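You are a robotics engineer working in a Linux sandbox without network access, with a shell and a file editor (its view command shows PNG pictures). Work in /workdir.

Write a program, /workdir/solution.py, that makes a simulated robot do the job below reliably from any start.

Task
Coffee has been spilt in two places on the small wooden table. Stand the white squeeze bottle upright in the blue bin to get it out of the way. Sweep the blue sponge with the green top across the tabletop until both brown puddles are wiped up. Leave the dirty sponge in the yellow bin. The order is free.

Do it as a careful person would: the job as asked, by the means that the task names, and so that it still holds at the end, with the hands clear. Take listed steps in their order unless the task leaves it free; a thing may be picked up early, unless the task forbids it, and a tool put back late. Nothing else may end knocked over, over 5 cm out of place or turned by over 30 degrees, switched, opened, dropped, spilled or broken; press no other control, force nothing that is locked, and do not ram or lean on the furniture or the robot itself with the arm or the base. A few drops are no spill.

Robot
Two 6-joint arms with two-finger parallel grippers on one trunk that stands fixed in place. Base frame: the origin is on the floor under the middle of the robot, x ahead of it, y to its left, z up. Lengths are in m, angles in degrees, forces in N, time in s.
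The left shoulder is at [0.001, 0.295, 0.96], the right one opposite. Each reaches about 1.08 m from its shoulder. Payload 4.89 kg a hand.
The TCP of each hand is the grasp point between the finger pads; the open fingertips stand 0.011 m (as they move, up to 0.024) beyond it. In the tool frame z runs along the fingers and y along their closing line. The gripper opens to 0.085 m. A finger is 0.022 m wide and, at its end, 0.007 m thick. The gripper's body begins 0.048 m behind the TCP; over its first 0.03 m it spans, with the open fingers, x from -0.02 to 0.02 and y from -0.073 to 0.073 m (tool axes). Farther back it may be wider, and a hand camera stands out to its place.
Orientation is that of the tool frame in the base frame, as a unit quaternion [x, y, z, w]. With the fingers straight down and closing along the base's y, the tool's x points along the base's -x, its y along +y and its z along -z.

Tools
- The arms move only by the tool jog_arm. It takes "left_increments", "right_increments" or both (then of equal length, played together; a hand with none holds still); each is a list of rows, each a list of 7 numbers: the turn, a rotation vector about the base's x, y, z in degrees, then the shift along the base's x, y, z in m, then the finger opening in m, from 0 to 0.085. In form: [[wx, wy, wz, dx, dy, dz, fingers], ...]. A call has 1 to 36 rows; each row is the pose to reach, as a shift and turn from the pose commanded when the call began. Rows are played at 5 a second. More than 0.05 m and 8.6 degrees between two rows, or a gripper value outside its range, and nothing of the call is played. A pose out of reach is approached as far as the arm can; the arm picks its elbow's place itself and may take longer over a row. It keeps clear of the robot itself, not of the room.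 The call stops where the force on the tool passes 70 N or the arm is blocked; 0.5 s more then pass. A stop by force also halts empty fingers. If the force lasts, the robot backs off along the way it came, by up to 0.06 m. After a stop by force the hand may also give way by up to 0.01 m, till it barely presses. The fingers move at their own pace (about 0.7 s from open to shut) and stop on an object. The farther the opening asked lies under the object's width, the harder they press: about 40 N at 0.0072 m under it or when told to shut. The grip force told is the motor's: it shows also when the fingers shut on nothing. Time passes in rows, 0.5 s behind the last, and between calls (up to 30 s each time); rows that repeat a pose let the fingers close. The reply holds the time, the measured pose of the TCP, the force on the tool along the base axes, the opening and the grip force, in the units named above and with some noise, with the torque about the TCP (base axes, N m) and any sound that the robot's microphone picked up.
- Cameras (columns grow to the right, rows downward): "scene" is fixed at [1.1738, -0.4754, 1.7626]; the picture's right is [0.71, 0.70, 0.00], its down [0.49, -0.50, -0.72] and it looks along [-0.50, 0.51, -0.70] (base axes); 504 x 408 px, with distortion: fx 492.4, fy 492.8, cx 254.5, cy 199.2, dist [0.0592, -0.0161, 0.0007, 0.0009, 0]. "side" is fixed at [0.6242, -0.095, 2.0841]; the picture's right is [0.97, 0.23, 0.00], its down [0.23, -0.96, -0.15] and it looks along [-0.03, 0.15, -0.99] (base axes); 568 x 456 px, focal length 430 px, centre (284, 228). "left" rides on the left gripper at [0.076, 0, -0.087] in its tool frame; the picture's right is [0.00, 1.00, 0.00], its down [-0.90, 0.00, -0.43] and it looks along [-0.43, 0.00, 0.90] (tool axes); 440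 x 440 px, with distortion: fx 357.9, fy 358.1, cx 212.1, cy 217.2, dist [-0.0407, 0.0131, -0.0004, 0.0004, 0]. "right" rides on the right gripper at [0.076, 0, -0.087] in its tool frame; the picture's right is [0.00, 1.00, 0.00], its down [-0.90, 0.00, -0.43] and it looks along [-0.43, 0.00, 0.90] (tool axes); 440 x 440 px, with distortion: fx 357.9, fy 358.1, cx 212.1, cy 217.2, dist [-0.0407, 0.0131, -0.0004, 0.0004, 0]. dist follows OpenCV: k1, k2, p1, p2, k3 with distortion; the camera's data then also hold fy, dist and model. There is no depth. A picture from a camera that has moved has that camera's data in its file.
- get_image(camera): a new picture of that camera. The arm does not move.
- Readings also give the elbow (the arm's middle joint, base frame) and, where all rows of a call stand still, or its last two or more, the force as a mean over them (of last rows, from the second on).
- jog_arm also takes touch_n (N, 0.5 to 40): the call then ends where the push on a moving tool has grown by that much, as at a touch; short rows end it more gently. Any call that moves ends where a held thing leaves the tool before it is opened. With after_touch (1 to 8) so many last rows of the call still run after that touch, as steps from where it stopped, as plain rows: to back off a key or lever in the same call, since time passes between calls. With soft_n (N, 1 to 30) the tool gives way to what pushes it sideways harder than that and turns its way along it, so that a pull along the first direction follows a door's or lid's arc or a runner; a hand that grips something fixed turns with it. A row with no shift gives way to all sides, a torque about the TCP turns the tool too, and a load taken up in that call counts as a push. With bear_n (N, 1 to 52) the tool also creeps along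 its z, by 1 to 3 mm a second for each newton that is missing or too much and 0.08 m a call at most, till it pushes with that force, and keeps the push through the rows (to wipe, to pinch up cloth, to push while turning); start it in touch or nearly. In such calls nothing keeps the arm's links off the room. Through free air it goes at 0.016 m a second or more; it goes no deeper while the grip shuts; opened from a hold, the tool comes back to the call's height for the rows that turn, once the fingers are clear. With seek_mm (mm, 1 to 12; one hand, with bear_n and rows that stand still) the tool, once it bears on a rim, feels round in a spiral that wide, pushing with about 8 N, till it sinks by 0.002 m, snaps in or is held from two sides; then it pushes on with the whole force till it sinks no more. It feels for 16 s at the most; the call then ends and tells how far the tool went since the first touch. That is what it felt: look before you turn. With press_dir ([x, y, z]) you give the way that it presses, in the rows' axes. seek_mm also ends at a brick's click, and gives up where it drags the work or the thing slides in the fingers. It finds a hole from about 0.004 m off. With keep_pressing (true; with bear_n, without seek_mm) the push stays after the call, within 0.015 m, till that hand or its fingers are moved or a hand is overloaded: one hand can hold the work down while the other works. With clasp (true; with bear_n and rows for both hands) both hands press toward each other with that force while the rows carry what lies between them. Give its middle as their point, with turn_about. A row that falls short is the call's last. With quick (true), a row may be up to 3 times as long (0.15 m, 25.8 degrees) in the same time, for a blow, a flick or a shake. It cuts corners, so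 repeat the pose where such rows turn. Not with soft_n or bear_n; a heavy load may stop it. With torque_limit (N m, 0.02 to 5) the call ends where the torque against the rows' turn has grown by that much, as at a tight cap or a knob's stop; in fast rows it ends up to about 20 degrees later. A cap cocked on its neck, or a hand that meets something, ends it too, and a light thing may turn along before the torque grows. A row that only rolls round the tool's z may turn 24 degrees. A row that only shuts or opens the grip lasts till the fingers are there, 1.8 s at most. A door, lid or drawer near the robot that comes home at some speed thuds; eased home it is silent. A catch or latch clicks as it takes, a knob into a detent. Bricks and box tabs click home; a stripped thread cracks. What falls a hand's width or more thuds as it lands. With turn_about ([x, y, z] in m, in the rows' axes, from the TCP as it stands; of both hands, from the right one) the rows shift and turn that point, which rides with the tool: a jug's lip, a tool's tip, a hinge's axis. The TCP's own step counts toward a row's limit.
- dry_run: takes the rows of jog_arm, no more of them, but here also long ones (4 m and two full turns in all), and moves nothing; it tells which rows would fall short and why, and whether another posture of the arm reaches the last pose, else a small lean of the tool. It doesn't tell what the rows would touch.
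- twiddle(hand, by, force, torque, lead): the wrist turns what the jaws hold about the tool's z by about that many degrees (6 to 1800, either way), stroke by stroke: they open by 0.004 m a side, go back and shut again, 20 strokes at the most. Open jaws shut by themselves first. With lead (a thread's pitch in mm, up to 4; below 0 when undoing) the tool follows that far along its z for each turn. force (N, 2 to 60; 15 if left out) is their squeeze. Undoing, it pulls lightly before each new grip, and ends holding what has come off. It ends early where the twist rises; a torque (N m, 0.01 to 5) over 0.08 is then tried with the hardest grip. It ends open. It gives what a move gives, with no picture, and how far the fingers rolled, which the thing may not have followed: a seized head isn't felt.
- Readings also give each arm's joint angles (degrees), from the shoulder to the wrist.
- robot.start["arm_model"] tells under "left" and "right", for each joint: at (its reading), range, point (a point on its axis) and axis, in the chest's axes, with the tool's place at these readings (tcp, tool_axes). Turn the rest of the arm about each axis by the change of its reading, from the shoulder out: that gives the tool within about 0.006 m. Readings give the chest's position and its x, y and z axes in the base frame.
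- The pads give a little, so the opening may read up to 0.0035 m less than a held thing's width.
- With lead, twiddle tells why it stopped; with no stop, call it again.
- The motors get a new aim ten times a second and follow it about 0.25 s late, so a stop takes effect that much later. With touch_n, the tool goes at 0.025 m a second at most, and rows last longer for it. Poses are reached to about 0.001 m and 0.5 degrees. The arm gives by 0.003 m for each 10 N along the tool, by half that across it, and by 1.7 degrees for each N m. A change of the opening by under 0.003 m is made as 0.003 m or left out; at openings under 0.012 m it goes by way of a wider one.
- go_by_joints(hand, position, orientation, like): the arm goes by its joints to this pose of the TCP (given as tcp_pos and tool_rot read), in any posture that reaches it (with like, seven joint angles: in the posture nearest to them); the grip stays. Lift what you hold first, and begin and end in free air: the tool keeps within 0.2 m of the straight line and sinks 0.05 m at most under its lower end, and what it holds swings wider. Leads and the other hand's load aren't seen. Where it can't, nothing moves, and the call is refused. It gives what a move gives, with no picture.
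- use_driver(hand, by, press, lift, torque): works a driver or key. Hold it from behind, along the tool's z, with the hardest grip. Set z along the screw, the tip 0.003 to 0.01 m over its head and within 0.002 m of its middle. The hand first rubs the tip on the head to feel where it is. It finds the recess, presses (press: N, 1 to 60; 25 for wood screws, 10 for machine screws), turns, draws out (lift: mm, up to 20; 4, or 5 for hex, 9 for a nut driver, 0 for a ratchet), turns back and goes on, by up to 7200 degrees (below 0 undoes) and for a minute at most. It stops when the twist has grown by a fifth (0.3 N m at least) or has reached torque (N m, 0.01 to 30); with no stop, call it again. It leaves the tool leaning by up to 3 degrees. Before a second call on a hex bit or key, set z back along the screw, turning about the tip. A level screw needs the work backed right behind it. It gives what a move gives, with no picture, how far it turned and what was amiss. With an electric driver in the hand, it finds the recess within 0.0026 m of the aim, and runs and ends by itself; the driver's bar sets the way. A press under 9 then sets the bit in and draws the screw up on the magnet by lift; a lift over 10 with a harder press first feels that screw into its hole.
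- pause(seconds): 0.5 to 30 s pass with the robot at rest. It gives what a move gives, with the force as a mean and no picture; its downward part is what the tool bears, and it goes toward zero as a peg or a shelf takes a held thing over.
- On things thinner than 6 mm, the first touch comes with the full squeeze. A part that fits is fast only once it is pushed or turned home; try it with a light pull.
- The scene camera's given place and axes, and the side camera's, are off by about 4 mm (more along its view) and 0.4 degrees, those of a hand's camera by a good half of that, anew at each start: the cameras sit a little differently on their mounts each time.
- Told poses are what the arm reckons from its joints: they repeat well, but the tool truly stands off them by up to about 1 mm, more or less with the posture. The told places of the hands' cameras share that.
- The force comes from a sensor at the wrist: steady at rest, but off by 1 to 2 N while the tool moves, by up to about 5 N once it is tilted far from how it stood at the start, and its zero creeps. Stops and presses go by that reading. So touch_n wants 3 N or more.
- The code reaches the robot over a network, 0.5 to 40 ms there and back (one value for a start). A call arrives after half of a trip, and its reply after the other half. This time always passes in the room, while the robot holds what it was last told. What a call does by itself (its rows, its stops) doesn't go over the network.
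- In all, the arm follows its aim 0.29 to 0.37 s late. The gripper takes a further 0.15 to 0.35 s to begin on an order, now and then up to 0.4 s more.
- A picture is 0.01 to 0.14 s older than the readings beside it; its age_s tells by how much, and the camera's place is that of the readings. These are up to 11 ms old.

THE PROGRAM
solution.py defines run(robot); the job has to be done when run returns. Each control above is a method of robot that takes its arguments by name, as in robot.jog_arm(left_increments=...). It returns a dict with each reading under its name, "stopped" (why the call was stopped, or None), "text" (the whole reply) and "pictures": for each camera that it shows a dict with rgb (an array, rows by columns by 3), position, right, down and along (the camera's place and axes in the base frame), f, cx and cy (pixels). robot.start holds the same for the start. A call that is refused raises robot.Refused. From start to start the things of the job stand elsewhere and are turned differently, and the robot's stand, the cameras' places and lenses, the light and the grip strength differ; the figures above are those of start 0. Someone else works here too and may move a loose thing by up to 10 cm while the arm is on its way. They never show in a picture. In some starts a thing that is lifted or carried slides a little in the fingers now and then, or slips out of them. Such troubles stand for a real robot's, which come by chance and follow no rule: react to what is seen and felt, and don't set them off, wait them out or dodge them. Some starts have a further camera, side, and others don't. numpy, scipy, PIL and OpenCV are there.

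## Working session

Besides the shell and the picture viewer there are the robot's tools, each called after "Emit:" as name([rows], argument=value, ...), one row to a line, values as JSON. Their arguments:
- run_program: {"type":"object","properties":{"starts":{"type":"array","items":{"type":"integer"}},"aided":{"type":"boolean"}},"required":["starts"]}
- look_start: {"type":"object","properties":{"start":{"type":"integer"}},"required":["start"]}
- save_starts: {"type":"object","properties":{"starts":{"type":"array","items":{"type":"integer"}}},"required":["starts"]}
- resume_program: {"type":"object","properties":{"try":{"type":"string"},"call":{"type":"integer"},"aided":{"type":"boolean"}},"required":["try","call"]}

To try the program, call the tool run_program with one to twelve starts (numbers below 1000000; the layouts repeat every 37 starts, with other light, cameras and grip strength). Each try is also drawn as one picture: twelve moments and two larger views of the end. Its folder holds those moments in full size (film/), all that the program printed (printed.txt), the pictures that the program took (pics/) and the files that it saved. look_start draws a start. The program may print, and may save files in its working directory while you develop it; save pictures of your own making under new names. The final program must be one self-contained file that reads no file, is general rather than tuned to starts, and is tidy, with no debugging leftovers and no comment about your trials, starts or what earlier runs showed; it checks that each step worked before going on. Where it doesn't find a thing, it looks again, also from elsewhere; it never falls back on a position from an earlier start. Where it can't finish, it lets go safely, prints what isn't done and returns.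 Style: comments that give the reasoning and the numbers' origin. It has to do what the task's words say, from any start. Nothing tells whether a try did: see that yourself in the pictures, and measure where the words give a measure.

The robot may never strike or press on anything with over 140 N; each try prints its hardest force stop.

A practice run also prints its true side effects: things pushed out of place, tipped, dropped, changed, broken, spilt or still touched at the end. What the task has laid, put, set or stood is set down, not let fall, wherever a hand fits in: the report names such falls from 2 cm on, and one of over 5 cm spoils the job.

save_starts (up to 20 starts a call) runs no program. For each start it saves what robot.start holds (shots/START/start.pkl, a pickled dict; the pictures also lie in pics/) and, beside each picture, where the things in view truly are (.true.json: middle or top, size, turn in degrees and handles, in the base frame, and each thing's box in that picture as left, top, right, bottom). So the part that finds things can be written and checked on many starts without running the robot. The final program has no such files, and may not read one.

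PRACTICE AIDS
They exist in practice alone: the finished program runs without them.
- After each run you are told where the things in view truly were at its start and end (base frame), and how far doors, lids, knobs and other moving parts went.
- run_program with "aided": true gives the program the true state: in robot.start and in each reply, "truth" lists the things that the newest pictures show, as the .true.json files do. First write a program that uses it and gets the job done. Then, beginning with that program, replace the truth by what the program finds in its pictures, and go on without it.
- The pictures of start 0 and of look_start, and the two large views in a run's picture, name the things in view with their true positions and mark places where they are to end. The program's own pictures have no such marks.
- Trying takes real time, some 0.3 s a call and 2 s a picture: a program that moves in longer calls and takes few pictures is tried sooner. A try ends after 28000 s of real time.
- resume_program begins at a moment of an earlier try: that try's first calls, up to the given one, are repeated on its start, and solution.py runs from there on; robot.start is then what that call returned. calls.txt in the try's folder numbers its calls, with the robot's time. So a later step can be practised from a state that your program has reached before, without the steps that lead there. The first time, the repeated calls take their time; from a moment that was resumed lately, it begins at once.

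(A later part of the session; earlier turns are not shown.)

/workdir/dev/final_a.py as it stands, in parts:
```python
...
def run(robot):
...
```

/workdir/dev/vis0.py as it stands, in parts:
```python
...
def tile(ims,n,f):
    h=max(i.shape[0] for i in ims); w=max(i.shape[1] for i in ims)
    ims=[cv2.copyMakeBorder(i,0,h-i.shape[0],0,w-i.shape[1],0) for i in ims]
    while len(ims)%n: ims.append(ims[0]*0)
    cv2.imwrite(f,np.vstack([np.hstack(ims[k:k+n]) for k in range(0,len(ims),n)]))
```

```bash
cd /workdir && sed -n '/^class Hand/,/^def stand_bottle/p' solution.py | head -420
```

```text
class Hand:
    """One arm with its gripper and camera.  While one hand works, the other one is parked."""

    def __init__(self, world, name):
        start = world.robot.start
        self.world, self.name, self.arm = world, name, Arm(start, name)
        self.pose = np.array([0, 0, 0, 180.0, 0, 0])
        self.read(start)
        self.set_state(OPEN)
        picture, axes = start["pictures"][name], tool_axes(self.pose)
        self.eye = (picture["position"] - self.pose[:3]) @ axes
        self.eye_axes = np.array([picture[k] for k in ("right", "down", "along")]) @ axes
        self.field = 0.92 * picture["cx"] / picture["f"]       # tangent of half the view angle
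        self.parking = np.array([0.36, 0.47 * self.arm.side, 1.28, 180, 0, 0])
        self.column = balls(self.arm.base - np.outer([0, 0.06, 0.12, 0.18], UP), 0.075)
        self.parked_bulk = self.bulk(self.parking)
        self.dice = np.random.default_rng(0)
        self.barred = []                               # poses that the real arm did not get to

    def read(self, reply):
        self.reading = {key[len(self.name) + 1:]: value for key, value in reply.items()
                        if key.startswith(self.name + "_")}
        axes = Rotation.from_quat(self.reading["tool_rot"]).as_matrix()
        self.pose = pose_of(self.reading["tcp_pos"], axes, self.pose)

    def set_state(self, opening, load=None, grip=None):
        self.opening, self.load, self.grip = opening, load, grip
        self.body = grip.body(load) if load else hand_balls(opening)
        self.seat, self.slid = None, False

    # -- the solid model

    def bulk(self, pose):
        """The whole arm in a few large balls."""
        _, links, radii = self.arm.solve(pose[None])
        return np.concatenate([balls(links[0], radii), self.column,
                               balls(carried(BULK, pose[None])[0], BULK[:, 3])])

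    def shadow(self):
        """Balls that cover arm, hand and load in a picture, with 6 mm for a camera's error."""
        arm = np.delete(self.bulk(self.pose), np.s_[-len(BULK):], 0)
        hand = balls(carried(self.body, self.pose[None])[0], self.body[:, 3])
        return np.concatenate([arm, hand]) + [0, 0, 0, 0.006]

    def gaps(self, poses, body=None, skip=()):
        """Per pose, the least gap from arm, hand or load to anything else; -1 if out of reach."""
        body = self.body if body is None else body
        joints, links, radii = self.arm.solve(poses)
        gaps = np.where(self.arm.within(joints), 0.05, -1.0)
        live = np.flatnonzero(gaps > 0)
        for pose in self.barred:
            gaps = np.minimum(gaps, effort(poses, pose) - 0.04)
        # The robot itself: forearm and hand against the mast, the arm's own foot and the other
        # arm, and the hand against its own upper arm.  Its own guard would bend the path.
        hand = carried(BULK, poses[live])
        outer = np.concatenate([links[live, UPPER_ARM_BALLS:], hand], 1)
        outer_radii = np.concatenate([radii[UPPER_ARM_BALLS:], BULK[:, 3]])
        fixed = np.concatenate([MAST, self.column, self.other.parked_bulk])
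        for a, a_radii, b, b_radii in (
                (outer, outer_radii, fixed[None, :, :3], fixed[:, 3]),
                (hand, BULK[:, 3], links[live, :UPPER_ARM_BALLS], radii[:UPPER_ARM_BALLS])):
            squares = ((a ** 2).sum(2)[:, :, None] + (b ** 2).sum(2)[:, None]
                       - 2 * a @ b.transpose(0, 2, 1))
            apart = np.sqrt(np.abs(squares)) - a_radii[:, None] - b_radii
            gaps[live] = np.minimum(gaps[live], apart.min((1, 2), initial=1) - 0.01)
        if "table" in skip:                            # hand and load may touch it, the arm never
            apart = self.world.things["table"].distance(links[live]) - radii
            gaps[live] = np.minimum(gaps[live], apart.min(1, initial=1))
        points = np.concatenate([carried(body, poses[live]), links[live]], 1)
        radii = np.concatenate([body[:, 3], radii])
        for name, thing in self.world.things.items():
            if name not in skip:
                near = (thing.distance(points[:, ::5]) - radii[::5]).min(1, initial=1) < 0.08
                gap = (thing.distance(points[near]) - radii).min(1, initial=1)
                gaps[live[near]] = np.minimum(gaps[live[near]], gap)
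        return gaps

    def leg_gaps(self, starts, ends, body=None, skip=(), steps=16):
        """The least gap along each of several short, straight legs."""
        gaps = np.minimum(self.gaps(starts, body, skip), self.gaps(ends, body, skip))
        live = gaps > 0
        between = np.linspace(starts[live], ends[live], steps + 1, axis=1)[:, 1:-1]
        inner = self.gaps(between.reshape(-1, 6), body, skip).reshape(-1, steps - 1)
        gaps[live] = np.minimum(gaps[live], inner.min(1))
        return gaps

    # -- moving

    def rows(self, poses):
        """Poses as the argument of jog_arm or dry_run."""
        turns = Rotation.from_matrix(tool_axes(poses) @ tool_axes(self.pose).T)
        rows = np.column_stack([turns.as_rotvec(degrees=True), poses[:, :3] - self.pose[:3],
                                np.full(len(poses), self.opening)])
        return {self.name + "_increments": rows.tolist()}

    def jog(self, poses, **options):
        """Play the poses as rows; returns why the robot stopped early, if it did."""
        reply = self.world.robot.jog_arm(**self.rows(poses), **options)
        self.world.stale = True
        # Of the many ways to write the angles read back, take that of the nearest row.
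        axes = Rotation.from_quat(reply[self.name + "_tool_rot"]).as_matrix()
        self.pose = poses[np.abs(tool_axes(poses) - axes).sum((1, 2)).argmin()]
        self.read(reply)
        if self.load and (not self.squeezes() or "left the tool" in (reply["stopped"] or "")):
            raise Trouble(f"the {self.load} has slipped out of the {self.name} hand")
        return reply["stopped"]

    def rehearse(self, poses):
        """Ask the robot first: a row that fell short would bend the path that was checked."""
        answer = self.world.robot.dry_run(**self.rows(poses))["text"]
        short = re.search(r"fall short: row (\d+)", answer)
        if short:
            self.barred.append(poses[int(short[1]) - 1])
            raise Trouble(answer)

    def follow(self, path, step=0.03):
        """Move along straight legs; a repeated row at each corner keeps the arm from cutting it."""
        legs = [sample([a, b], step, 7) for a, b in zip([self.pose, *path], path)]
        poses = np.concatenate([np.vstack([leg, leg[-1]]) for leg in legs])
        while len(poses):
            # A call takes 36 rows, and its rotation vectors must stay under half a turn.
            turned = np.abs(np.diff(poses[:36, 3:], axis=0)).sum(1).cumsum()
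            count = 1 + np.count_nonzero(turned < 160)
            part, poses = np.vstack([self.pose, poses[:count]]), poses[count:]
            self.rehearse(part[1:])
            stopped = self.jog(part[1:])
            if stopped or effort(self.pose, part[-1]) > 0.012:
                # Something unforeseen is in the way: step back, and do not come here again.
                reached = effort(part, self.pose).argmin()
                self.barred.append(part[min(reached + 1, count)])
                self.jog(sample([self.pose, part[max(reached - 2, 0)]], 0.01))
                raise Trouble(f"the {self.name} arm was held up: {stopped or 'it fell short'}")

    def feel_to(self, goal):
        """Creep toward a pose and tell whether something was touched on the way."""
        poses = sample([self.pose, goal], max(0.003, effort(self.pose, goal) / 30), 2)
        return bool(self.jog(poses, touch_n=3.5))      # just above the sensor's error in motion

    def set_fingers(self, opening):
        self.opening = opening
        self.jog(np.tile(self.pose, (5, 1)))           # the fingers need up to 1.4 s

    def safe_over(self, poses):
        """Whether the load, if there is one, would land on the table from these poses."""
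        return self.world.things["table"].room(poses[:, :3]) > 0.04 if self.load else True

    def route(self, goal, style):
        """Straight legs to the goal, by a lazily checked road map over random poses.

        A "level" route keeps the goal's height and lean, a "low" one nearly so, and a "free" one
        may go anywhere.  A load stays over the table.
        """
        ends = np.array([self.pose, goal])
        vias = ends[0] + self.dice.random((400, 1)) * (goal - ends[0])
        vias += self.dice.normal(size=(400, 6)) * self.dice.random((400, 1)) * [.2, .2, 0, 50, 0, 0]
        if style == "level":
            vias[:, [2, 4, 5]] = goal[[2, 4, 5]]
        elif style == "low":
            # 2 cm higher clears the sponge, and a few degrees less lean spare the wrist's limit.
            vias[:6] = np.tile(ends, (3, 1))
            vias[:, [2, 4, 5]] = goal[[2, 4, 5]] + [0.02, 0, 0]
            vias[:, 4] *= self.dice.uniform(0.87, 1, 400)
        else:
            vias[:, 2] += self.dice.random(400) * 0.25
            vias[:, 4:] *= self.dice.random((400, 1)) ** 0.5
            exits = [shifted(end, length * way) for end in ends for length in (0.05, 0.12, 0.2)
                     for way in (UP, -tool_axes(end)[:, 2])]
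            # Upright and nearer to the shoulder, the wrist can turn all the way round.
            hubs = [[*(end + share * (self.parking - end))[:3], heading, 0, 0]
                    for end in ends for share in (0.25, 0.5) for heading in ends[:, 3]]
            vias = np.vstack([exits, hubs, vias])
        nodes = np.vstack([ends, vias[(self.gaps(vias) > FREE) & self.safe_over(vias)][:70]])
        end_gaps = self.gaps(ends)

        def passable(a, b):
            poses = sample([a, b], 0.012, 3)
            # An end may lie in a tight spot; the gap then has to widen away from it.
            need = np.minimum(FREE, (end_gaps - 0.003 + 0.1 * effort(poses[:, None], ends)).min(1))
            return (self.gaps(poses) > np.maximum(need, -0.5)).all()

        costs = effort(nodes[:, None], nodes) + 0.03   # the 0.03 pays for each corner
        passed = set()
        for _ in range(250):
            lengths, after = dijkstra(costs, indices=1, return_predecessors=True)
            if np.isinf(lengths[0]):
                break
            chain = [0]
            while chain[-1] != 1:
                chain.append(after[chain[-1]])
            for a, b in zip(chain[:-1], chain[1:]):
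                if (a, b) not in passed and not passable(nodes[a], nodes[b]):
                    costs[a, b] = costs[b, a] = np.inf
                    break
                passed.add((a, b))
            else:
                return nodes[chain[1:]]
        return None

    def go(self, goal, low=False):
        """Travel to a pose, if `low` then close to the table where there is such a way.

        Near the things it goes in stages and looks in between, for they may be moved meanwhile.
        """
        if goal is not self.parking:
            self.other.park()
        if effort(self.pose, goal) < 0.002:
            return
        if self.pose[2] < HIGH:
            self.glance()
        styles = ["level", "low", "low"] * low + ["free"] * 3
        routes = (self.route(goal, style) for style in styles)
        path = next((path for path in routes if path is not None), None)
        if path is None:
            if self.gaps(self.pose[None])[0] < TIGHT:  # hemmed in: make room for the next attempt
                self.back_off()
            raise Trouble(f"the {self.name} arm has no free way to its goal")
        # If the bottle slides down onto the table, a stage of 7 cm tips it too little to topple.
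        stage = 0.07 if self.load == "bottle" and low else 0.25
        for a, b in zip([self.pose, *path], path):
            if min(a[2], b[2]) > HIGH:
                self.follow([b])
                continue
            for end in np.linspace(a, b, int(effort(a, b) / stage) + 2)[1:]:
                self.watch([end])
                self.follow([end])

    def glance(self):
        """Look over the table and, if the bottle is in hand, at how it sits."""
        slid = self.slid
        self.world.look(*[self] * (self.load == "bottle"))
        if self.slid and not slid:
            raise Trouble(f"the {self.load} has slid in the fingers")

    def watch(self, path, skip=()):
        """Make sure by a glance that a path is still free."""
        self.glance()
        gaps = self.gaps(np.vstack([self.pose, sample([self.pose, *path])]), skip=skip)
        if ((gaps > -1) & (gaps < min(gaps[0] - TIGHT, 0))).any():     # reach is not at issue here
            raise Trouble(f"something now stands in the {self.name} arm's way")

    def park(self):
        if effort(self.pose, self.parking) > 0.02:
            self.go(self.parking)

    def back_off(self):
        """Leave a thing by the way with most room: back along the fingers, up, or in between."""
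        ways = unit(np.outer([1, 1, 0], -tool_axes(self.pose)[:, 2]) + np.outer([0, 1, 1], UP))
        goals = shifted(self.pose, np.concatenate([ways * length for length in (0.11, 0.06, 0.03)]))
        gaps = self.leg_gaps(self.pose + 0.1 * (goals - self.pose), goals)
        best = (gaps + 0.1 * effort(self.pose, goals)).argmax()
        if gaps[best] > -1:
            self.follow([goals[best]], 0.012)

    # -- looking

    def look_at(self, targets, name=None):
        """Look at points from the free pose that shows most of them, steeply and from near by."""
        targets = targets[::len(targets) // 60 + 1]
        options = grid(np.arange(0, 360, 20), [-25, 0, 25, 45, 60], [0.27, 0.34, 0.42],
                       [-0.35, 0, 0.35], [-0.42, -0.2])        # last two: the place in the picture
        poses = np.column_stack([np.zeros((len(options), 3)), options[:, :2], 0 * options[:, 0]])
        axes = tool_axes(poses)
        sight = (axes @ (unit(balls(options[:, 3:], 1.0)) @ self.eye_axes)[..., None])[..., 0]
        poses[:, :3] = targets.mean(0) - options[:, 2:3] * sight - axes @ self.eye
        free = (self.gaps(poses) > 0.025) & self.safe_over(poses)
        if not free.any():
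            return
        poses, axes, sight = self.arm.unwound(poses[free]), axes[free], sight[free]
        rays = targets - (poses[:, :3] + axes @ self.eye)[:, None]
        inner = rays @ axes @ self.eye_axes.T
        spots = inner[..., :2] / np.maximum(inner[..., 2:], 0.01)
        shown = (np.abs(spots) < self.field).all(-1)
        own = (self.body[:, :3] - self.eye) @ self.eye_axes.T
        own = own[own[:, 2] > 0.06]                    # the fingers and the load
        shown &= cKDTree(own[:, :2] / own[:, 2:]).query(spots)[0] > 0.08
        between = targets - rays * np.arange(0.04, 0.7, 0.04)[:, None, None, None]
        for other, thing in self.world.things.items():
            if other not in ("table", name):
                shown &= thing.distance(between).min(0) > 0.004
        merit = (shown.mean(1) - 0.3 * sight[:, 2] - 0.4 * options[free, 2]
                 - 0.2 * effort(self.pose, poses))
        self.go(poses[merit.argmax()], low=bool(self.load))
        self.world.look(self)

    def check_seat(self, view):
        """A load that has slid uncovers backdrop; one that sits well uncovers 5 % at most."""
        if self.seat is not None:
            self.slid |= bool((view.backdrop & self.seat).sum() > 0.1 * self.seat.sum())

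    # -- handling

    def approaches(self, name, grip):
        """Free ways to grip a thing: the standoffs, the grasp poses and how tight each way is."""
        grasps = self.arm.unwound(self.world.things[name].grasps(grip))
        backward = -tool_axes(grasps)[..., 2]
        standoffs = np.concatenate([shifted(grasps, STANDOFF * unit(backward + steep * UP))
                                    for steep in (0, 1, 5)])
        grasps = np.tile(grasps, (3, 1))
        body = hand_balls(OPEN)
        gaps = self.leg_gaps(standoffs, grasps, body, skip=[name])
        free = ((gaps > TIGHT) & (self.gaps(grasps, body) > TIGHT)
                & self.arm.reaches(shifted(grasps, CARRY * UP)))
        straight = np.repeat([0, 0.03, 0.06], len(grasps) // 3)
        return standoffs[free], grasps[free], (straight + 30 * np.maximum(FREE - gaps, 0))[free]

    def pick(self, name, grip, toward=None):
        """Grip a thing and lift it a little; `toward` is the pose that it is to be taken to."""
        for looks in range(5):
            standoffs, grasps, costs = self.approaches(name, grip)
            if not len(costs):
                raise Trouble(f"the {self.name} hand cannot get at the {name}")
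            costs = costs + effort(self.pose, standoffs) * (1 if looks else 0.1)
            best = (costs + (0 if toward is None else effort(grasps, toward))).argmin()
            # Go on only if a look from here has just confirmed the place: it may have been moved.
            if looks and effort(self.pose, standoffs[best]) < 0.012:
                break
            self.go(standoffs[best])
            self.world.look(self)
        else:
            raise Trouble(f"the {name} does not keep still")
        thing, standoff, grasp = self.world.things[name], standoffs[best], grasps[best]
        self.follow([standoff, (standoff + grasp) / 2], 0.02)
        self.world.look()
        if np.linalg.norm(self.world.things[name].at - thing.at) > 0.015:
            raise Trouble(f"the {name} was moved as the hand came up")
        if self.feel_to(grasp):
            raise Trouble(f"the fingers met something on their way to the {name}")
        self.set_fingers(grip.opening)
        if not self.squeezes():
            raise Trouble(f"the fingers shut without the {name}")
        self.world.things.pop(name)
        self.set_state(grip.opening, name, grip.settled(name))
        self.world.look(self)
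        view = self.world.views[self.name]
        self.seat = view.covered(thing) & ~view.backdrop
        self.follow([shifted(grasp, (self.grip.height - grip.height + CARRY) * UP)], 0.01)

    def carry_pose(self, pose):
        return np.array([*pose[:2], TABLE_Z + self.grip.height + CARRY, *pose[3:]])

    def squeezes(self):
        """Fingers that reach the opening asked for with nothing between them feel no force."""
        return self.reading["grip_force"] > 2

    def lower(self, goal):
        """Lower the load toward a pose and tell whether it came to rest on something."""
        # 10 mm lower, the sponge pushes back with 7 N and the fingertips are still 5 mm up.
        return self.feel_to(shifted(goal, -0.01 * UP))

    def release_gaps(self, poses):
        """The gaps that load and open fingers would have, standing on the table at these poses."""
        return self.gaps(poses, self.grip._replace(opening=OPEN).body(self.load), skip=["table"])

    def let_go(self, opening=OPEN):
        """Open the fingers; the load is taken to be below them until a look says otherwise."""
        if self.load:
            kind = KINDS[self.load]
            x, y, _ = carried(self.grip.load(self.load), self.pose[None])[0].mean(0)
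            self.world.things[self.load] = kind([x, y, kind.rest_height(0), self.pose[3], 0])
        self.set_state(opening)
        self.set_fingers(opening)

    def still_holds(self):
        """Feel for the load again once the fingers have had time to settle."""
        self.read(self.world.robot.pause(seconds=1))
        return self.squeezes()


# --------------------------------------------------------------------------------------- bottle

# The bottle is taken by its body, as low as the bin's rim allows and 8 mm short of its axis: there
# the leaning pads have their longest line of contact.  10 mm under its width gives the full
# squeeze.  With the camera on top, the hand sees where it is going, so those grips come first.
BOTTLE_GRIPS = [Grip(side * lean, height, side * 0.008, 0.058) for side in (1, -1)
                for lean, height in ((55, 0.112), (55, 0.122), (68, 0.122), (68, 0.132))]
SLIDE = 0.05                       # the bottle can slide this far before the pads lose it
HOP = BLUE_SIZE[2] + SLIDE         # so at this lift it clears the rim in any case


def bottle_places(hand, grip):
    """Hand poses that stand the bottle in the blue bin, and how tight or off-centre each is."""
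    options = grid(np.arange(-0.032, 0.033, 0.008), [-0.008, 0, 0.008], [BIN_WALL],
                   np.arange(0, 360, 10))
    feet = hand.world.things["blue"].world(options[:, :3])
    poses, body = hand.arm.unwound(grip.poses(feet, options[:, 3])), hand_balls(OPEN)
    gaps = hand.gaps(poses, body, skip=["bottle"])
    free = (gaps > TIGHT) & (hand.gaps(shifted(poses, HOP * UP), body, skip=["bottle"]) > FREE)
    costs = 40 * np.maximum(0.012 - gaps, 0) + np.abs(options[:, :2]) @ [3, 15]
    return poses[free], costs[free]


def plan_bottle(world):
    """The hand, grip and place that suit best; without a place if that hand cannot fetch it."""
    plans = []
    for rank, grip in enumerate(BOTTLE_GRIPS):
        for hand in world.hands:
            places, place_costs = bottle_places(hand, grip)
            if not len(places):
                continue
            _, grasps, grasp_costs = hand.approaches("bottle", grip)
            costs = place_costs + (effort(grasps[:, None], places)
                                   + grasp_costs[:, None]).min(0, initial=10) + 0.1 * rank
            plans.append((costs.min(), hand, grip, places[costs.argmin()] if len(grasps) else None))
        if plans and min(plan[0] for plan in plans) < 0.6 + 0.1 * rank:
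            break
    if not plans:
        raise Trouble("no hand can reach into the blue bin")
    return min(plans, key=lambda plan: plan[0])[1:]


def plan_hop(hand):
    """A pose low beside the blue bin, from which to lift the bottle over, and its place inside."""
    places, costs = bottle_places(hand, hand.grip)
    for place in places[np.argsort(costs + 0.5 * effort(hand.pose, places))[:8]]:
        options = grid(np.arange(0.1, 0.25, 0.02), np.arange(0, 360, 20))
        ready = shifted(hand.carry_pose(place), options[:, :1] * level(options[:, 1]))
        high = shifted(ready, (HOP - CARRY) * UP)
        above = np.tile(shifted(place, HOP * UP), (len(ready), 1))
        free = np.minimum(hand.leg_gaps(ready, high, steps=6), hand.leg_gaps(high, above, steps=6))
        costs = (2 * options[:, 0] + effort(hand.pose, ready)
```

```bash
cd /workdir && for s in 031_start1003 031_start1004 031_start1007 032_start1013 032_start1022; do echo == $s; ls runs/$s/pics | grep png | head -150 | tr '\n' ' ' | cut -c1-2600; echo; done; sed -n 1,100p runs/032_start1022/calls.txt | tr '\n' ';'
```

```text
== 031_start1003
000_left.png 000_right.png 000_scene.png 000_side.png 006_scene.png 007_side.png 011_scene.png 012_side.png 013_right.png 016_scene.png 017_side.png 020_scene.png 021_side.png 022_right.png 025_scene.png 026_side.png 030_scene.png 031_side.png 032_right.png 035_scene.png 036_side.png 037_right.png 044_scene.png 045_side.png 046_right.png 049_scene.png 050_side.png 053_scene.png 054_side.png 055_right.png 058_scene.png 059_side.png 062_scene.png 063_side.png 064_right.png 067_scene.png 068_side.png 072_scene.png 073_side.png 074_right.png 077_scene.png 078_side.png 079_right.png 082_scene.png 083_side.png 084_right.png 087_scene.png 088_side.png 089_right.png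 092_scene.png 093_side.png 094_right.png 097_scene.png 098_side.png 099_right.png 102_scene.png 103_side.png 104_right.png 107_scene.png 108_side.png 109_right.png 118_scene.png 119_side.png 120_right.png 122_scene.png 123_side.png 126_scene.png 127_side.png 130_scene.png 131_side.png 134_scene.png 135_side.png 138_scene.png 139_side.png 142_scene.png 143_side.png 146_scene.png 147_side.png 148_left.png 151_scene.png 152_side.png 155_scene.png 156_side.png 159_scene.png 160_side.png 163_scene.png 164_side.png 167_scene.png 168_side.png 169_left.png 172_scene.png 173_side.png 177_scene.png 178_side.png 179_left.png 182_scene.png 183_side.png 186_scene.png 187_side.png 190_scene.png 191_side.png 196_scene.png 197_side.png 200_scene.png 201_side.png 206_scene.png 207_side.png 210_scene.png 211_side.png 215_scene.png 216_side.png 219_scene.png 220_side.png 224_scene.png 225_side.png 228_scene.png 229_side.png 233_scene.png 234_side.png 237_scene.png 238_side.png 242_scene.png 243_side.png 246_scene.png 247_side.png 250_scene.png 251_side.png 252_left.png 255_scene.png 256_side.png 259_scene.png 260_side.png 264_scene.png 265_side.png 268_scene.png 269_side.png 273_scene.png 274_side.png 277_scene.png 278_side.png 282_scene.png 283_side.png 286_scene.png 287_side.png 290_scene.png 291_side.png 292_left.png 295_scene.png 296_side.png 299_scene.png 

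== 031_start1004
000_left.png 000_right.png 000_scene.png 000_side.png 006_scene.png 007_side.png 010_scene.png 011_side.png 014_scene.png 015_side.png 018_scene.png 019_side.png 020_right.png 023_scene.png 024_side.png 027_scene.png 028_side.png 029_right.png 032_scene.png 033_side.png 037_scene.png 038_side.png 039_right.png 042_scene.png 043_side.png 044_right.png 051_scene.png 052_side.png 053_right.png 056_scene.png 057_side.png 060_scene.png 061_side.png 062_right.png 065_scene.png 066_side.png 069_scene.png 070_side.png 071_right.png 074_scene.png 075_side.png 079_scene.png 080_side.png 081_right.png 084_scene.png 085_side.png 086_right.png 089_scene.png 090_side.png 091_right.png 094_scene.png 095_side.png 096_right.png 099_scene.png 100_side.png 101_right.png 104_scene.png 105_side.png 106_right.png 114_scene.png 115_side.png 116_right.png 118_scene.png 119_side.png 122_scene.png 123_side.png 126_scene.png 127_side.png 130_scene.png 131_side.png 134_scene.png 135_side.png 138_scene.png 139_side.png 142_scene.png 143_side.png 144_left.png 147_scene.png 148_side.png 149_left.png 152_scene.png 153_side.png 156_scene.png 157_side.png 160_scene.png 161_side.png 164_scene.png 165_side.png 168_scene.png 169_side.png 172_scene.png 173_side.png 174_right.png 177_scene.png 178_side.png 182_scene.png 183_side.png 184_right.png 189_scene.png 190_side.png 193_scene.png 194_side.png 202_scene.png 203_side.png 204_right.png 207_scene.png 208_side.png 211_scene.png 212_side.png 215_scene.png 216_side.png 219_scene.png 220_side.png 223_scene.png 224_side.png 227_scene.png 228_side.png 229_left.png 232_scene.png 233_side.png 236_scene.png 237_side.png 238_left.png 241_scene.png 242_side.png 245_scene.png 246_side.png 249_scene.png 250_side.png 254_scene.png 255_side.png 258_scene.png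 259_side.png 263_scene.png 264_side.png 267_scene.png 268_side.png 272_scene.png 273_side.png 276_scene.png 277_side.png 281_scene.png 282_side.png 285_scene.png 286_side.png 289_scene.png 290_side.png 291_left.png 294_scene.png 295_side.png 

== 031_start1007
000_left.png 000_right.png 000_scene.png 000_side.png 006_scene.png 007_side.png 010_scene.png 011_side.png 014_scene.png 015_side.png 016_right.png 019_scene.png 020_side.png 023_scene.png 024_side.png 025_right.png 028_scene.png 029_side.png 033_scene.png 034_side.png 035_right.png 038_scene.png 039_side.png 040_right.png 043_scene.png 044_side.png 045_right.png 048_scene.png 049_side.png 050_right.png 053_scene.png 054_side.png 055_right.png 062_scene.png 063_side.png 064_right.png 067_scene.png 068_side.png 069_right.png 072_scene.png 073_side.png 076_scene.png 077_side.png 078_right.png 081_scene.png 082_side.png 086_scene.png 087_side.png 088_right.png 091_scene.png 092_side.png 093_right.png 100_scene.png 101_side.png 102_right.png 105_scene.png 106_side.png 107_right.png 110_scene.png 111_side.png 114_scene.png 115_side.png 116_right.png 119_scene.png 120_side.png 124_scene.png 125_side.png 126_right.png 129_scene.png 130_side.png 131_right.png 134_scene.png 135_side.png 136_right.png 139_scene.png 140_side.png 141_right.png 149_scene.png 150_side.png 151_right.png 153_scene.png 154_side.png 157_scene.png 158_side.png 161_scene.png 162_side.png 163_right.png 166_scene.png 167_side.png 170_scene.png 171_side.png 174_scene.png 175_side.png 178_scene.png 179_side.png 182_scene.png 183_side.png 186_scene.png 187_side.png 188_left.png 191_scene.png 192_side.png 195_scene.png 196_side.png 199_scene.png 200_side.png 203_scene.png 204_side.png 207_scene.png 208_side.png 211_scene.png 212_side.png 213_right.png 216_scene.png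 217_side.png 221_scene.png 222_side.png 223_right.png 226_scene.png 227_side.png 230_scene.png 231_side.png 234_scene.png 235_side.png 239_scene.png 240_side.png 243_scene.png 244_side.png 248_scene.png 249_side.png 252_scene.png 253_side.png 257_scene.png 258_side.png 261_scene.png 262_side.png 266_scene.png 267_side.png 270_scene.png 271_side.png 275_scene.png 276_side.png 279_scene.png 280_side.png 283_scene.png 284_side.png 285_right.png 288_scene.png 289_side.png 290_right.png 

== 032_start1013
000_left.png 000_right.png 000_scene.png 000_side.png 006_scene.png 007_side.png 010_scene.png 011_side.png 014_scene.png 015_side.png 018_scene.png 019_side.png 020_left.png 023_scene.png 024_side.png 027_scene.png 028_side.png 029_left.png 032_scene.png 033_side.png 037_scene.png 038_side.png 039_left.png 042_scene.png 043_side.png 044_left.png 051_scene.png 052_side.png 053_left.png 056_scene.png 057_side.png 060_scene.png 061_side.png 062_left.png 065_scene.png 066_side.png 069_scene.png 070_side.png 071_left.png 074_scene.png 075_side.png 079_scene.png 080_side.png 081_left.png 084_scene.png 085_side.png 086_left.png 093_scene.png 094_side.png 095_left.png 098_scene.png 099_side.png 102_scene.png 103_side.png 104_left.png 107_scene.png 108_side.png 111_scene.png 112_side.png 113_left.png 116_scene.png 117_side.png 121_scene.png 122_side.png 123_left.png 126_scene.png 127_side.png 128_left.png 131_scene.png 132_side.png 133_left.png 136_scene.png 137_side.png 138_left.png 141_scene.png 142_side.png 143_left.png 146_scene.png 147_side.png 148_left.png 156_scene.png 157_side.png 158_left.png 160_scene.png 161_side.png 164_scene.png 165_side.png 168_scene.png 169_side.png 170_left.png 173_scene.png 174_side.png 177_scene.png 178_side.png 179_left.png 182_scene.png 183_side.png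 186_scene.png 187_side.png 190_scene.png 191_side.png 192_left.png 195_scene.png 196_side.png 200_scene.png 201_side.png 202_left.png 205_scene.png 206_side.png 209_scene.png 210_side.png 213_scene.png 214_side.png 217_scene.png 218_side.png 223_scene.png 224_side.png 227_scene.png 228_side.png 232_scene.png 233_side.png 236_scene.png 237_side.png 241_scene.png 242_side.png 245_scene.png 246_side.png 249_scene.png 250_side.png 253_scene.png 254_side.png 257_scene.png 258_side.png 259_left.png 262_scene.png 263_side.png 267_scene.png 268_side.png 271_scene.png 272_side.png 276_scene.png 277_side.png 280_scene.png 281_side.png 285_scene.png 286_side.png 289_scene.png 290_side.png 294_scene.png 295_side.png 

== 032_start1022
000_left.png 000_right.png 000_scene.png 000_side.png 006_scene.png 007_side.png 010_scene.png 011_side.png 014_scene.png 015_side.png 018_scene.png 019_side.png 020_right.png 023_scene.png 024_side.png 027_scene.png 028_side.png 031_scene.png 032_side.png 033_right.png 036_scene.png 037_side.png 041_scene.png 042_side.png 043_right.png 046_scene.png 047_side.png 048_right.png 051_scene.png 052_side.png 053_right.png 056_scene.png 057_side.png 058_right.png 061_scene.png 062_side.png 063_right.png 066_scene.png 067_side.png 068_right.png 077_scene.png 078_side.png 079_right.png 088_scene.png 089_side.png 090_left.png 093_scene.png 094_side.png 097_scene.png 098_side.png 101_scene.png 102_side.png 103_left.png 106_scene.png 107_side.png 108_left.png 111_scene.png 112_side.png 116_scene.png 117_side.png 118_left.png 123_scene.png 124_side.png 125_left.png 128_scene.png 129_side.png 130_left.png 133_scene.png 134_side.png 135_left.png 138_scene.png 139_side.png 140_left.png 143_scene.png 144_side.png 145_left.png 153_scene.png 154_side.png 155_left.png 158_scene.png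 159_side.png 162_scene.png 163_side.png 166_scene.png 167_side.png 170_scene.png 171_side.png 174_scene.png 175_side.png 178_scene.png 179_side.png 182_scene.png 183_side.png 184_right.png 187_scene.png 188_side.png 192_scene.png 193_side.png 194_right.png 197_scene.png 198_side.png 199_right.png 206_scene.png 207_side.png 208_right.png 211_scene.png 212_side.png 213_right.png 216_scene.png 217_side.png 220_scene.png 221_side.png 222_right.png 225_scene.png 226_side.png 229_scene.png 230_side.png 231_right.png 234_scene.png 235_side.png 236_right.png 239_scene.png 240_side.png 241_right.png 244_scene.png 245_side.png 246_right.png 249_scene.png 250_side.png 251_right.png 254_scene.png 255_side.png 256_right.png 264_scene.png 265_side.png 266_right.png 268_scene.png 269_side.png 272_scene.png 273_side.png 276_scene.png 277_side.png 280_scene.png 281_side.png 284_scene.png 285_side.png 288_scene.png 289_side.png 292_scene.png 293_side.png 

1 2.0 s dry_run;2 5.4 s jog_arm;3 5.4 s dry_run;4 8.0 s jog_arm;5 8.0 s get_image;6 8.0 s get_image;7 8.4 s dry_run;8 10.4 s jog_arm;9 10.5 s get_image;10 10.5 s get_image;11 10.7 s dry_run;12 12.7 s jog_arm;13 12.7 s get_image;14 12.7 s get_image;15 12.9 s dry_run;16 14.9 s jog_arm;17 14.9 s get_image;18 14.9 s get_image;19 15.0 s get_image;20 15.5 s dry_run;21 18.5 s jog_arm;22 18.5 s get_image;23 18.6 s get_image;24 18.9 s dry_run;25 21.9 s jog_arm;26 21.9 s get_image;27 21.9 s get_image;28 22.1 s dry_run;29 25.1 s jog_arm;30 25.1 s get_image;31 25.1 s get_image;32 25.1 s get_image;33 25.5 s dry_run;34 27.3 s jog_arm;35 27.3 s get_image;36 27.3 s get_image;37 32.1 s jog_arm;38 34.3 s jog_arm;39 34.3 s get_image;40 34.3 s get_image;41 34.3 s get_image;42 34.6 s dry_run;43 36.2 s jog_arm;44 36.4 s get_image;45 36.5 s get_image;46 36.5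 s get_image;47 36.8 s dry_run;48 38.0 s jog_arm;49 38.0 s get_image;50 38.0 s get_image;51 38.0 s get_image;52 38.2 s dry_run;53 39.4 s jog_arm;54 39.4 s get_image;55 39.5 s get_image;56 39.5 s get_image;57 39.7 s dry_run;58 40.9 s jog_arm;59 41.0 s get_image;60 41.0 s get_image;61 41.0 s get_image;62 41.4 s dry_run;63 42.5 s jog_arm;64 42.5 s get_image;65 42.5 s get_image;66 42.5 s get_image;67 42.8 s dry_run;68 44.5 s jog_arm;69 46.0 s pause;70 48.2 s jog_arm;71 48.2 s dry_run;72 51.0 s jog_arm;73 52.6 s jog_arm;74 52.6 s get_image;75 52.6 s get_image;76 52.6 s get_image;77 53.3 s dry_run;78 58.7 s jog_arm;79 58.7 s dry_run;80 60.1 s jog_arm;81 60.1 s dry_run;82 65.7 s jog_arm;83 65.7 s get_image;84 65.8 s get_image;85 65.8 s get_image;86 66.4 s dry_run;87 70.4 s jog_arm;88 70.4 s get_image;89 70.4 s get_image;90 70.6 s dry_run;91 74.6 s jog_arm;92 74.6 s get_image;93 74.6 s get_image;94 74.8 s dry_run;95 78.8 s jog_arm;96 78.8 s get_image;97 78.9 s get_image;98 78.9 s get_image;99 79.3 s dry_run;100 80.3 s jog_arm;
```

View /workdir/runs/032_start1022/film.png

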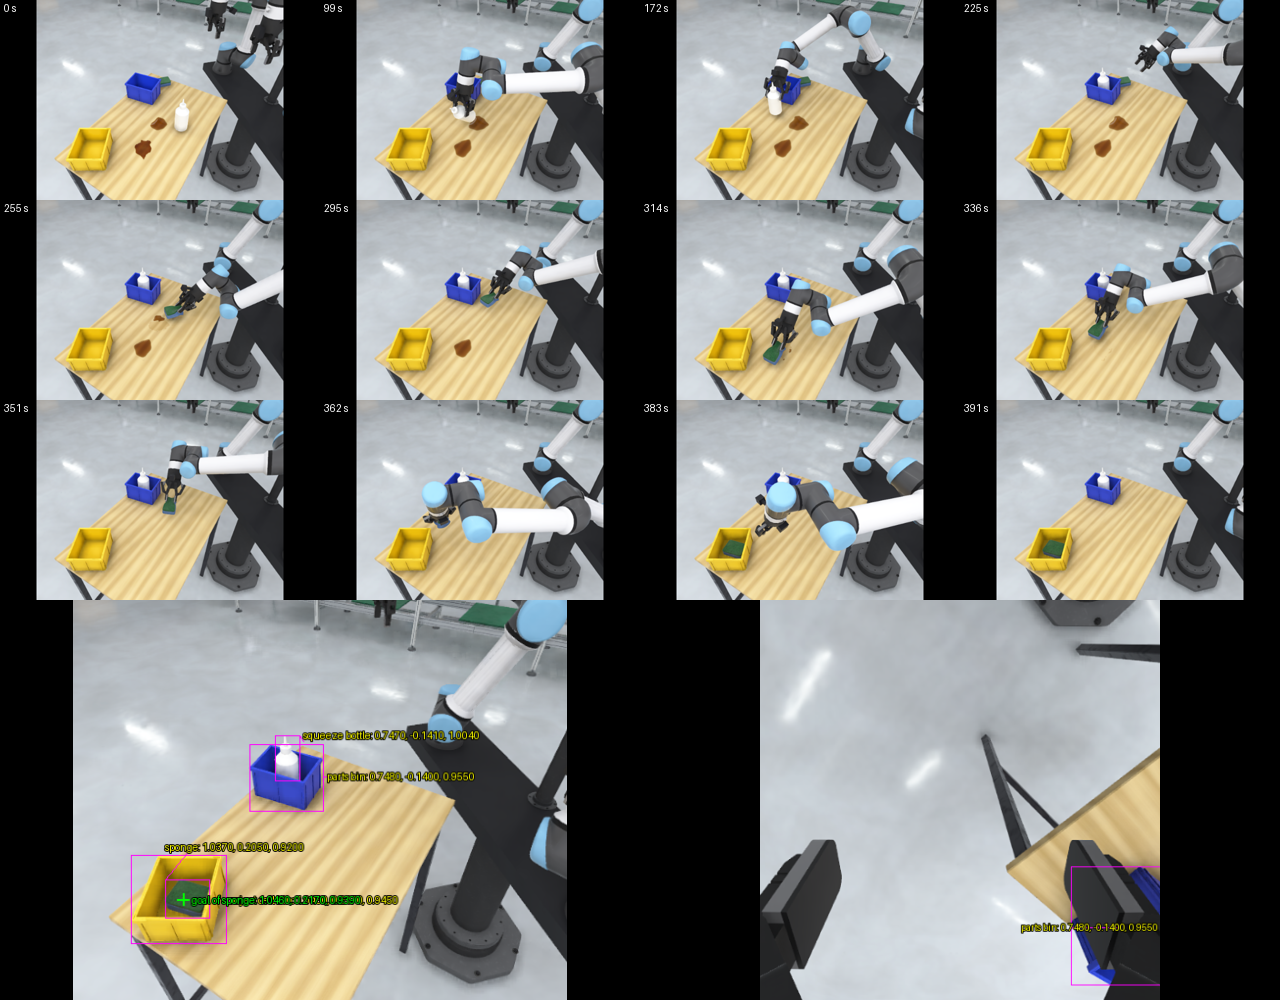

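```bash
cd /workdir/dev && cat > rec.py <<'E'
import cv2,numpy as np
from vis0 import tile
def load(run,name):
    im=cv2.imread(f'/workdir/runs/{run}/pics/{name}.png'); im=cv2.resize(im,(300,270),interpolation=cv2.INTER_AREA)
    cv2.putText(im,run[-4:]+' '+name,(4,18),0,.55,(0,0,255),2); return im
r='032_start1022'
tile([load(r,n) for n in '043_right 063_right 068_right 079_right 066_scene 077_scene 067_side 078_side 116_scene 143_scene 153_scene 194_right 199_right 197_scene 206_scene 254_scene 264_scene 268_scene'.split()],6,'/workdir/dev/v1.png')
ims=[]
for r,ns in (('031_start1003','032_right 037_right 044_scene'),('031_start1004','039_right 044_right 051_scene'),('031_start1007','035_right 055_right 062_scene'),('031_start1007','088_right 093_right 100_scene'),('032_start1013','039_left 044_left 051_scene'),('032_start1013','081_left 086_left 093_scene')):
    ims+=[load(r,n) for n in ns.split()]
tile(ims,6,'/workdir/dev/v2.png')
E
python rec.py
```

```text
(no output)
```

View /workdir/dev/v1.png

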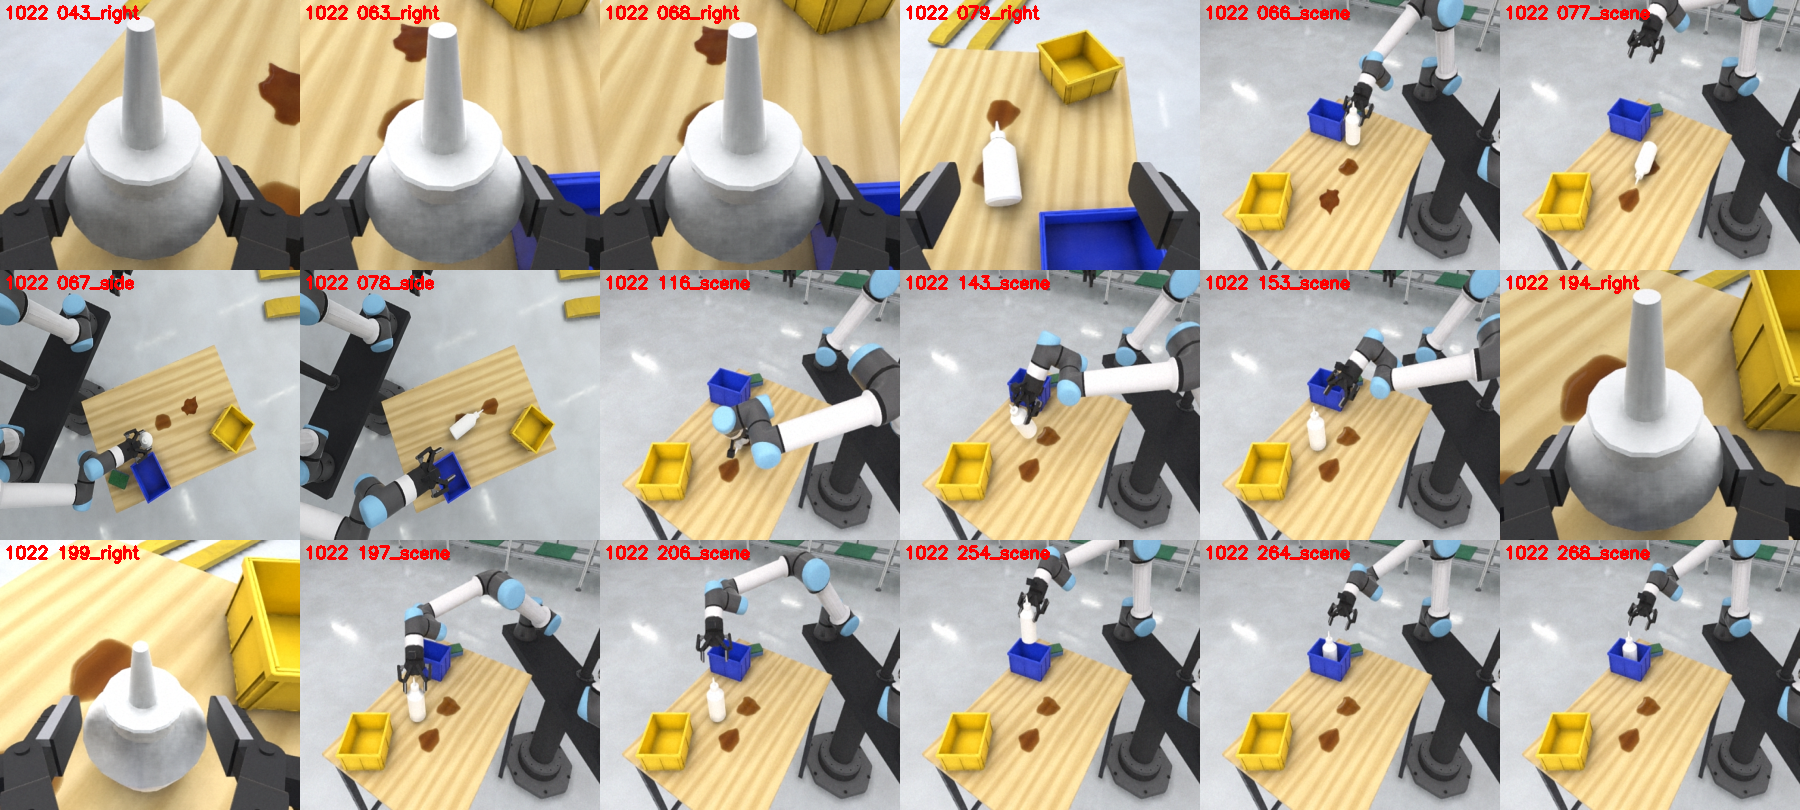

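View /workdir/dev/v2.png

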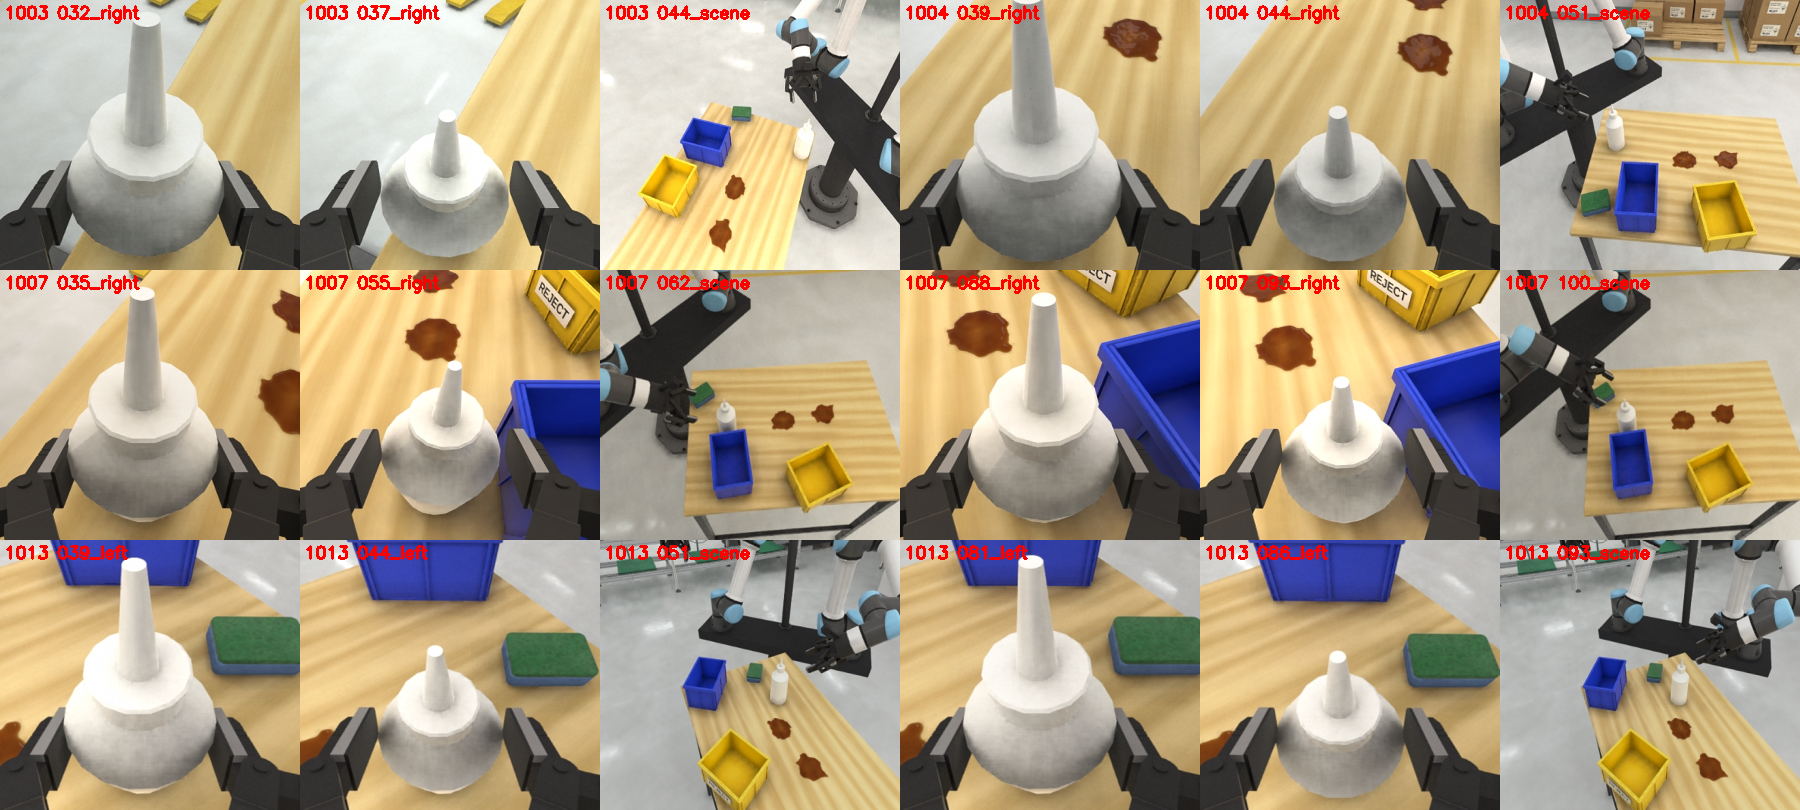

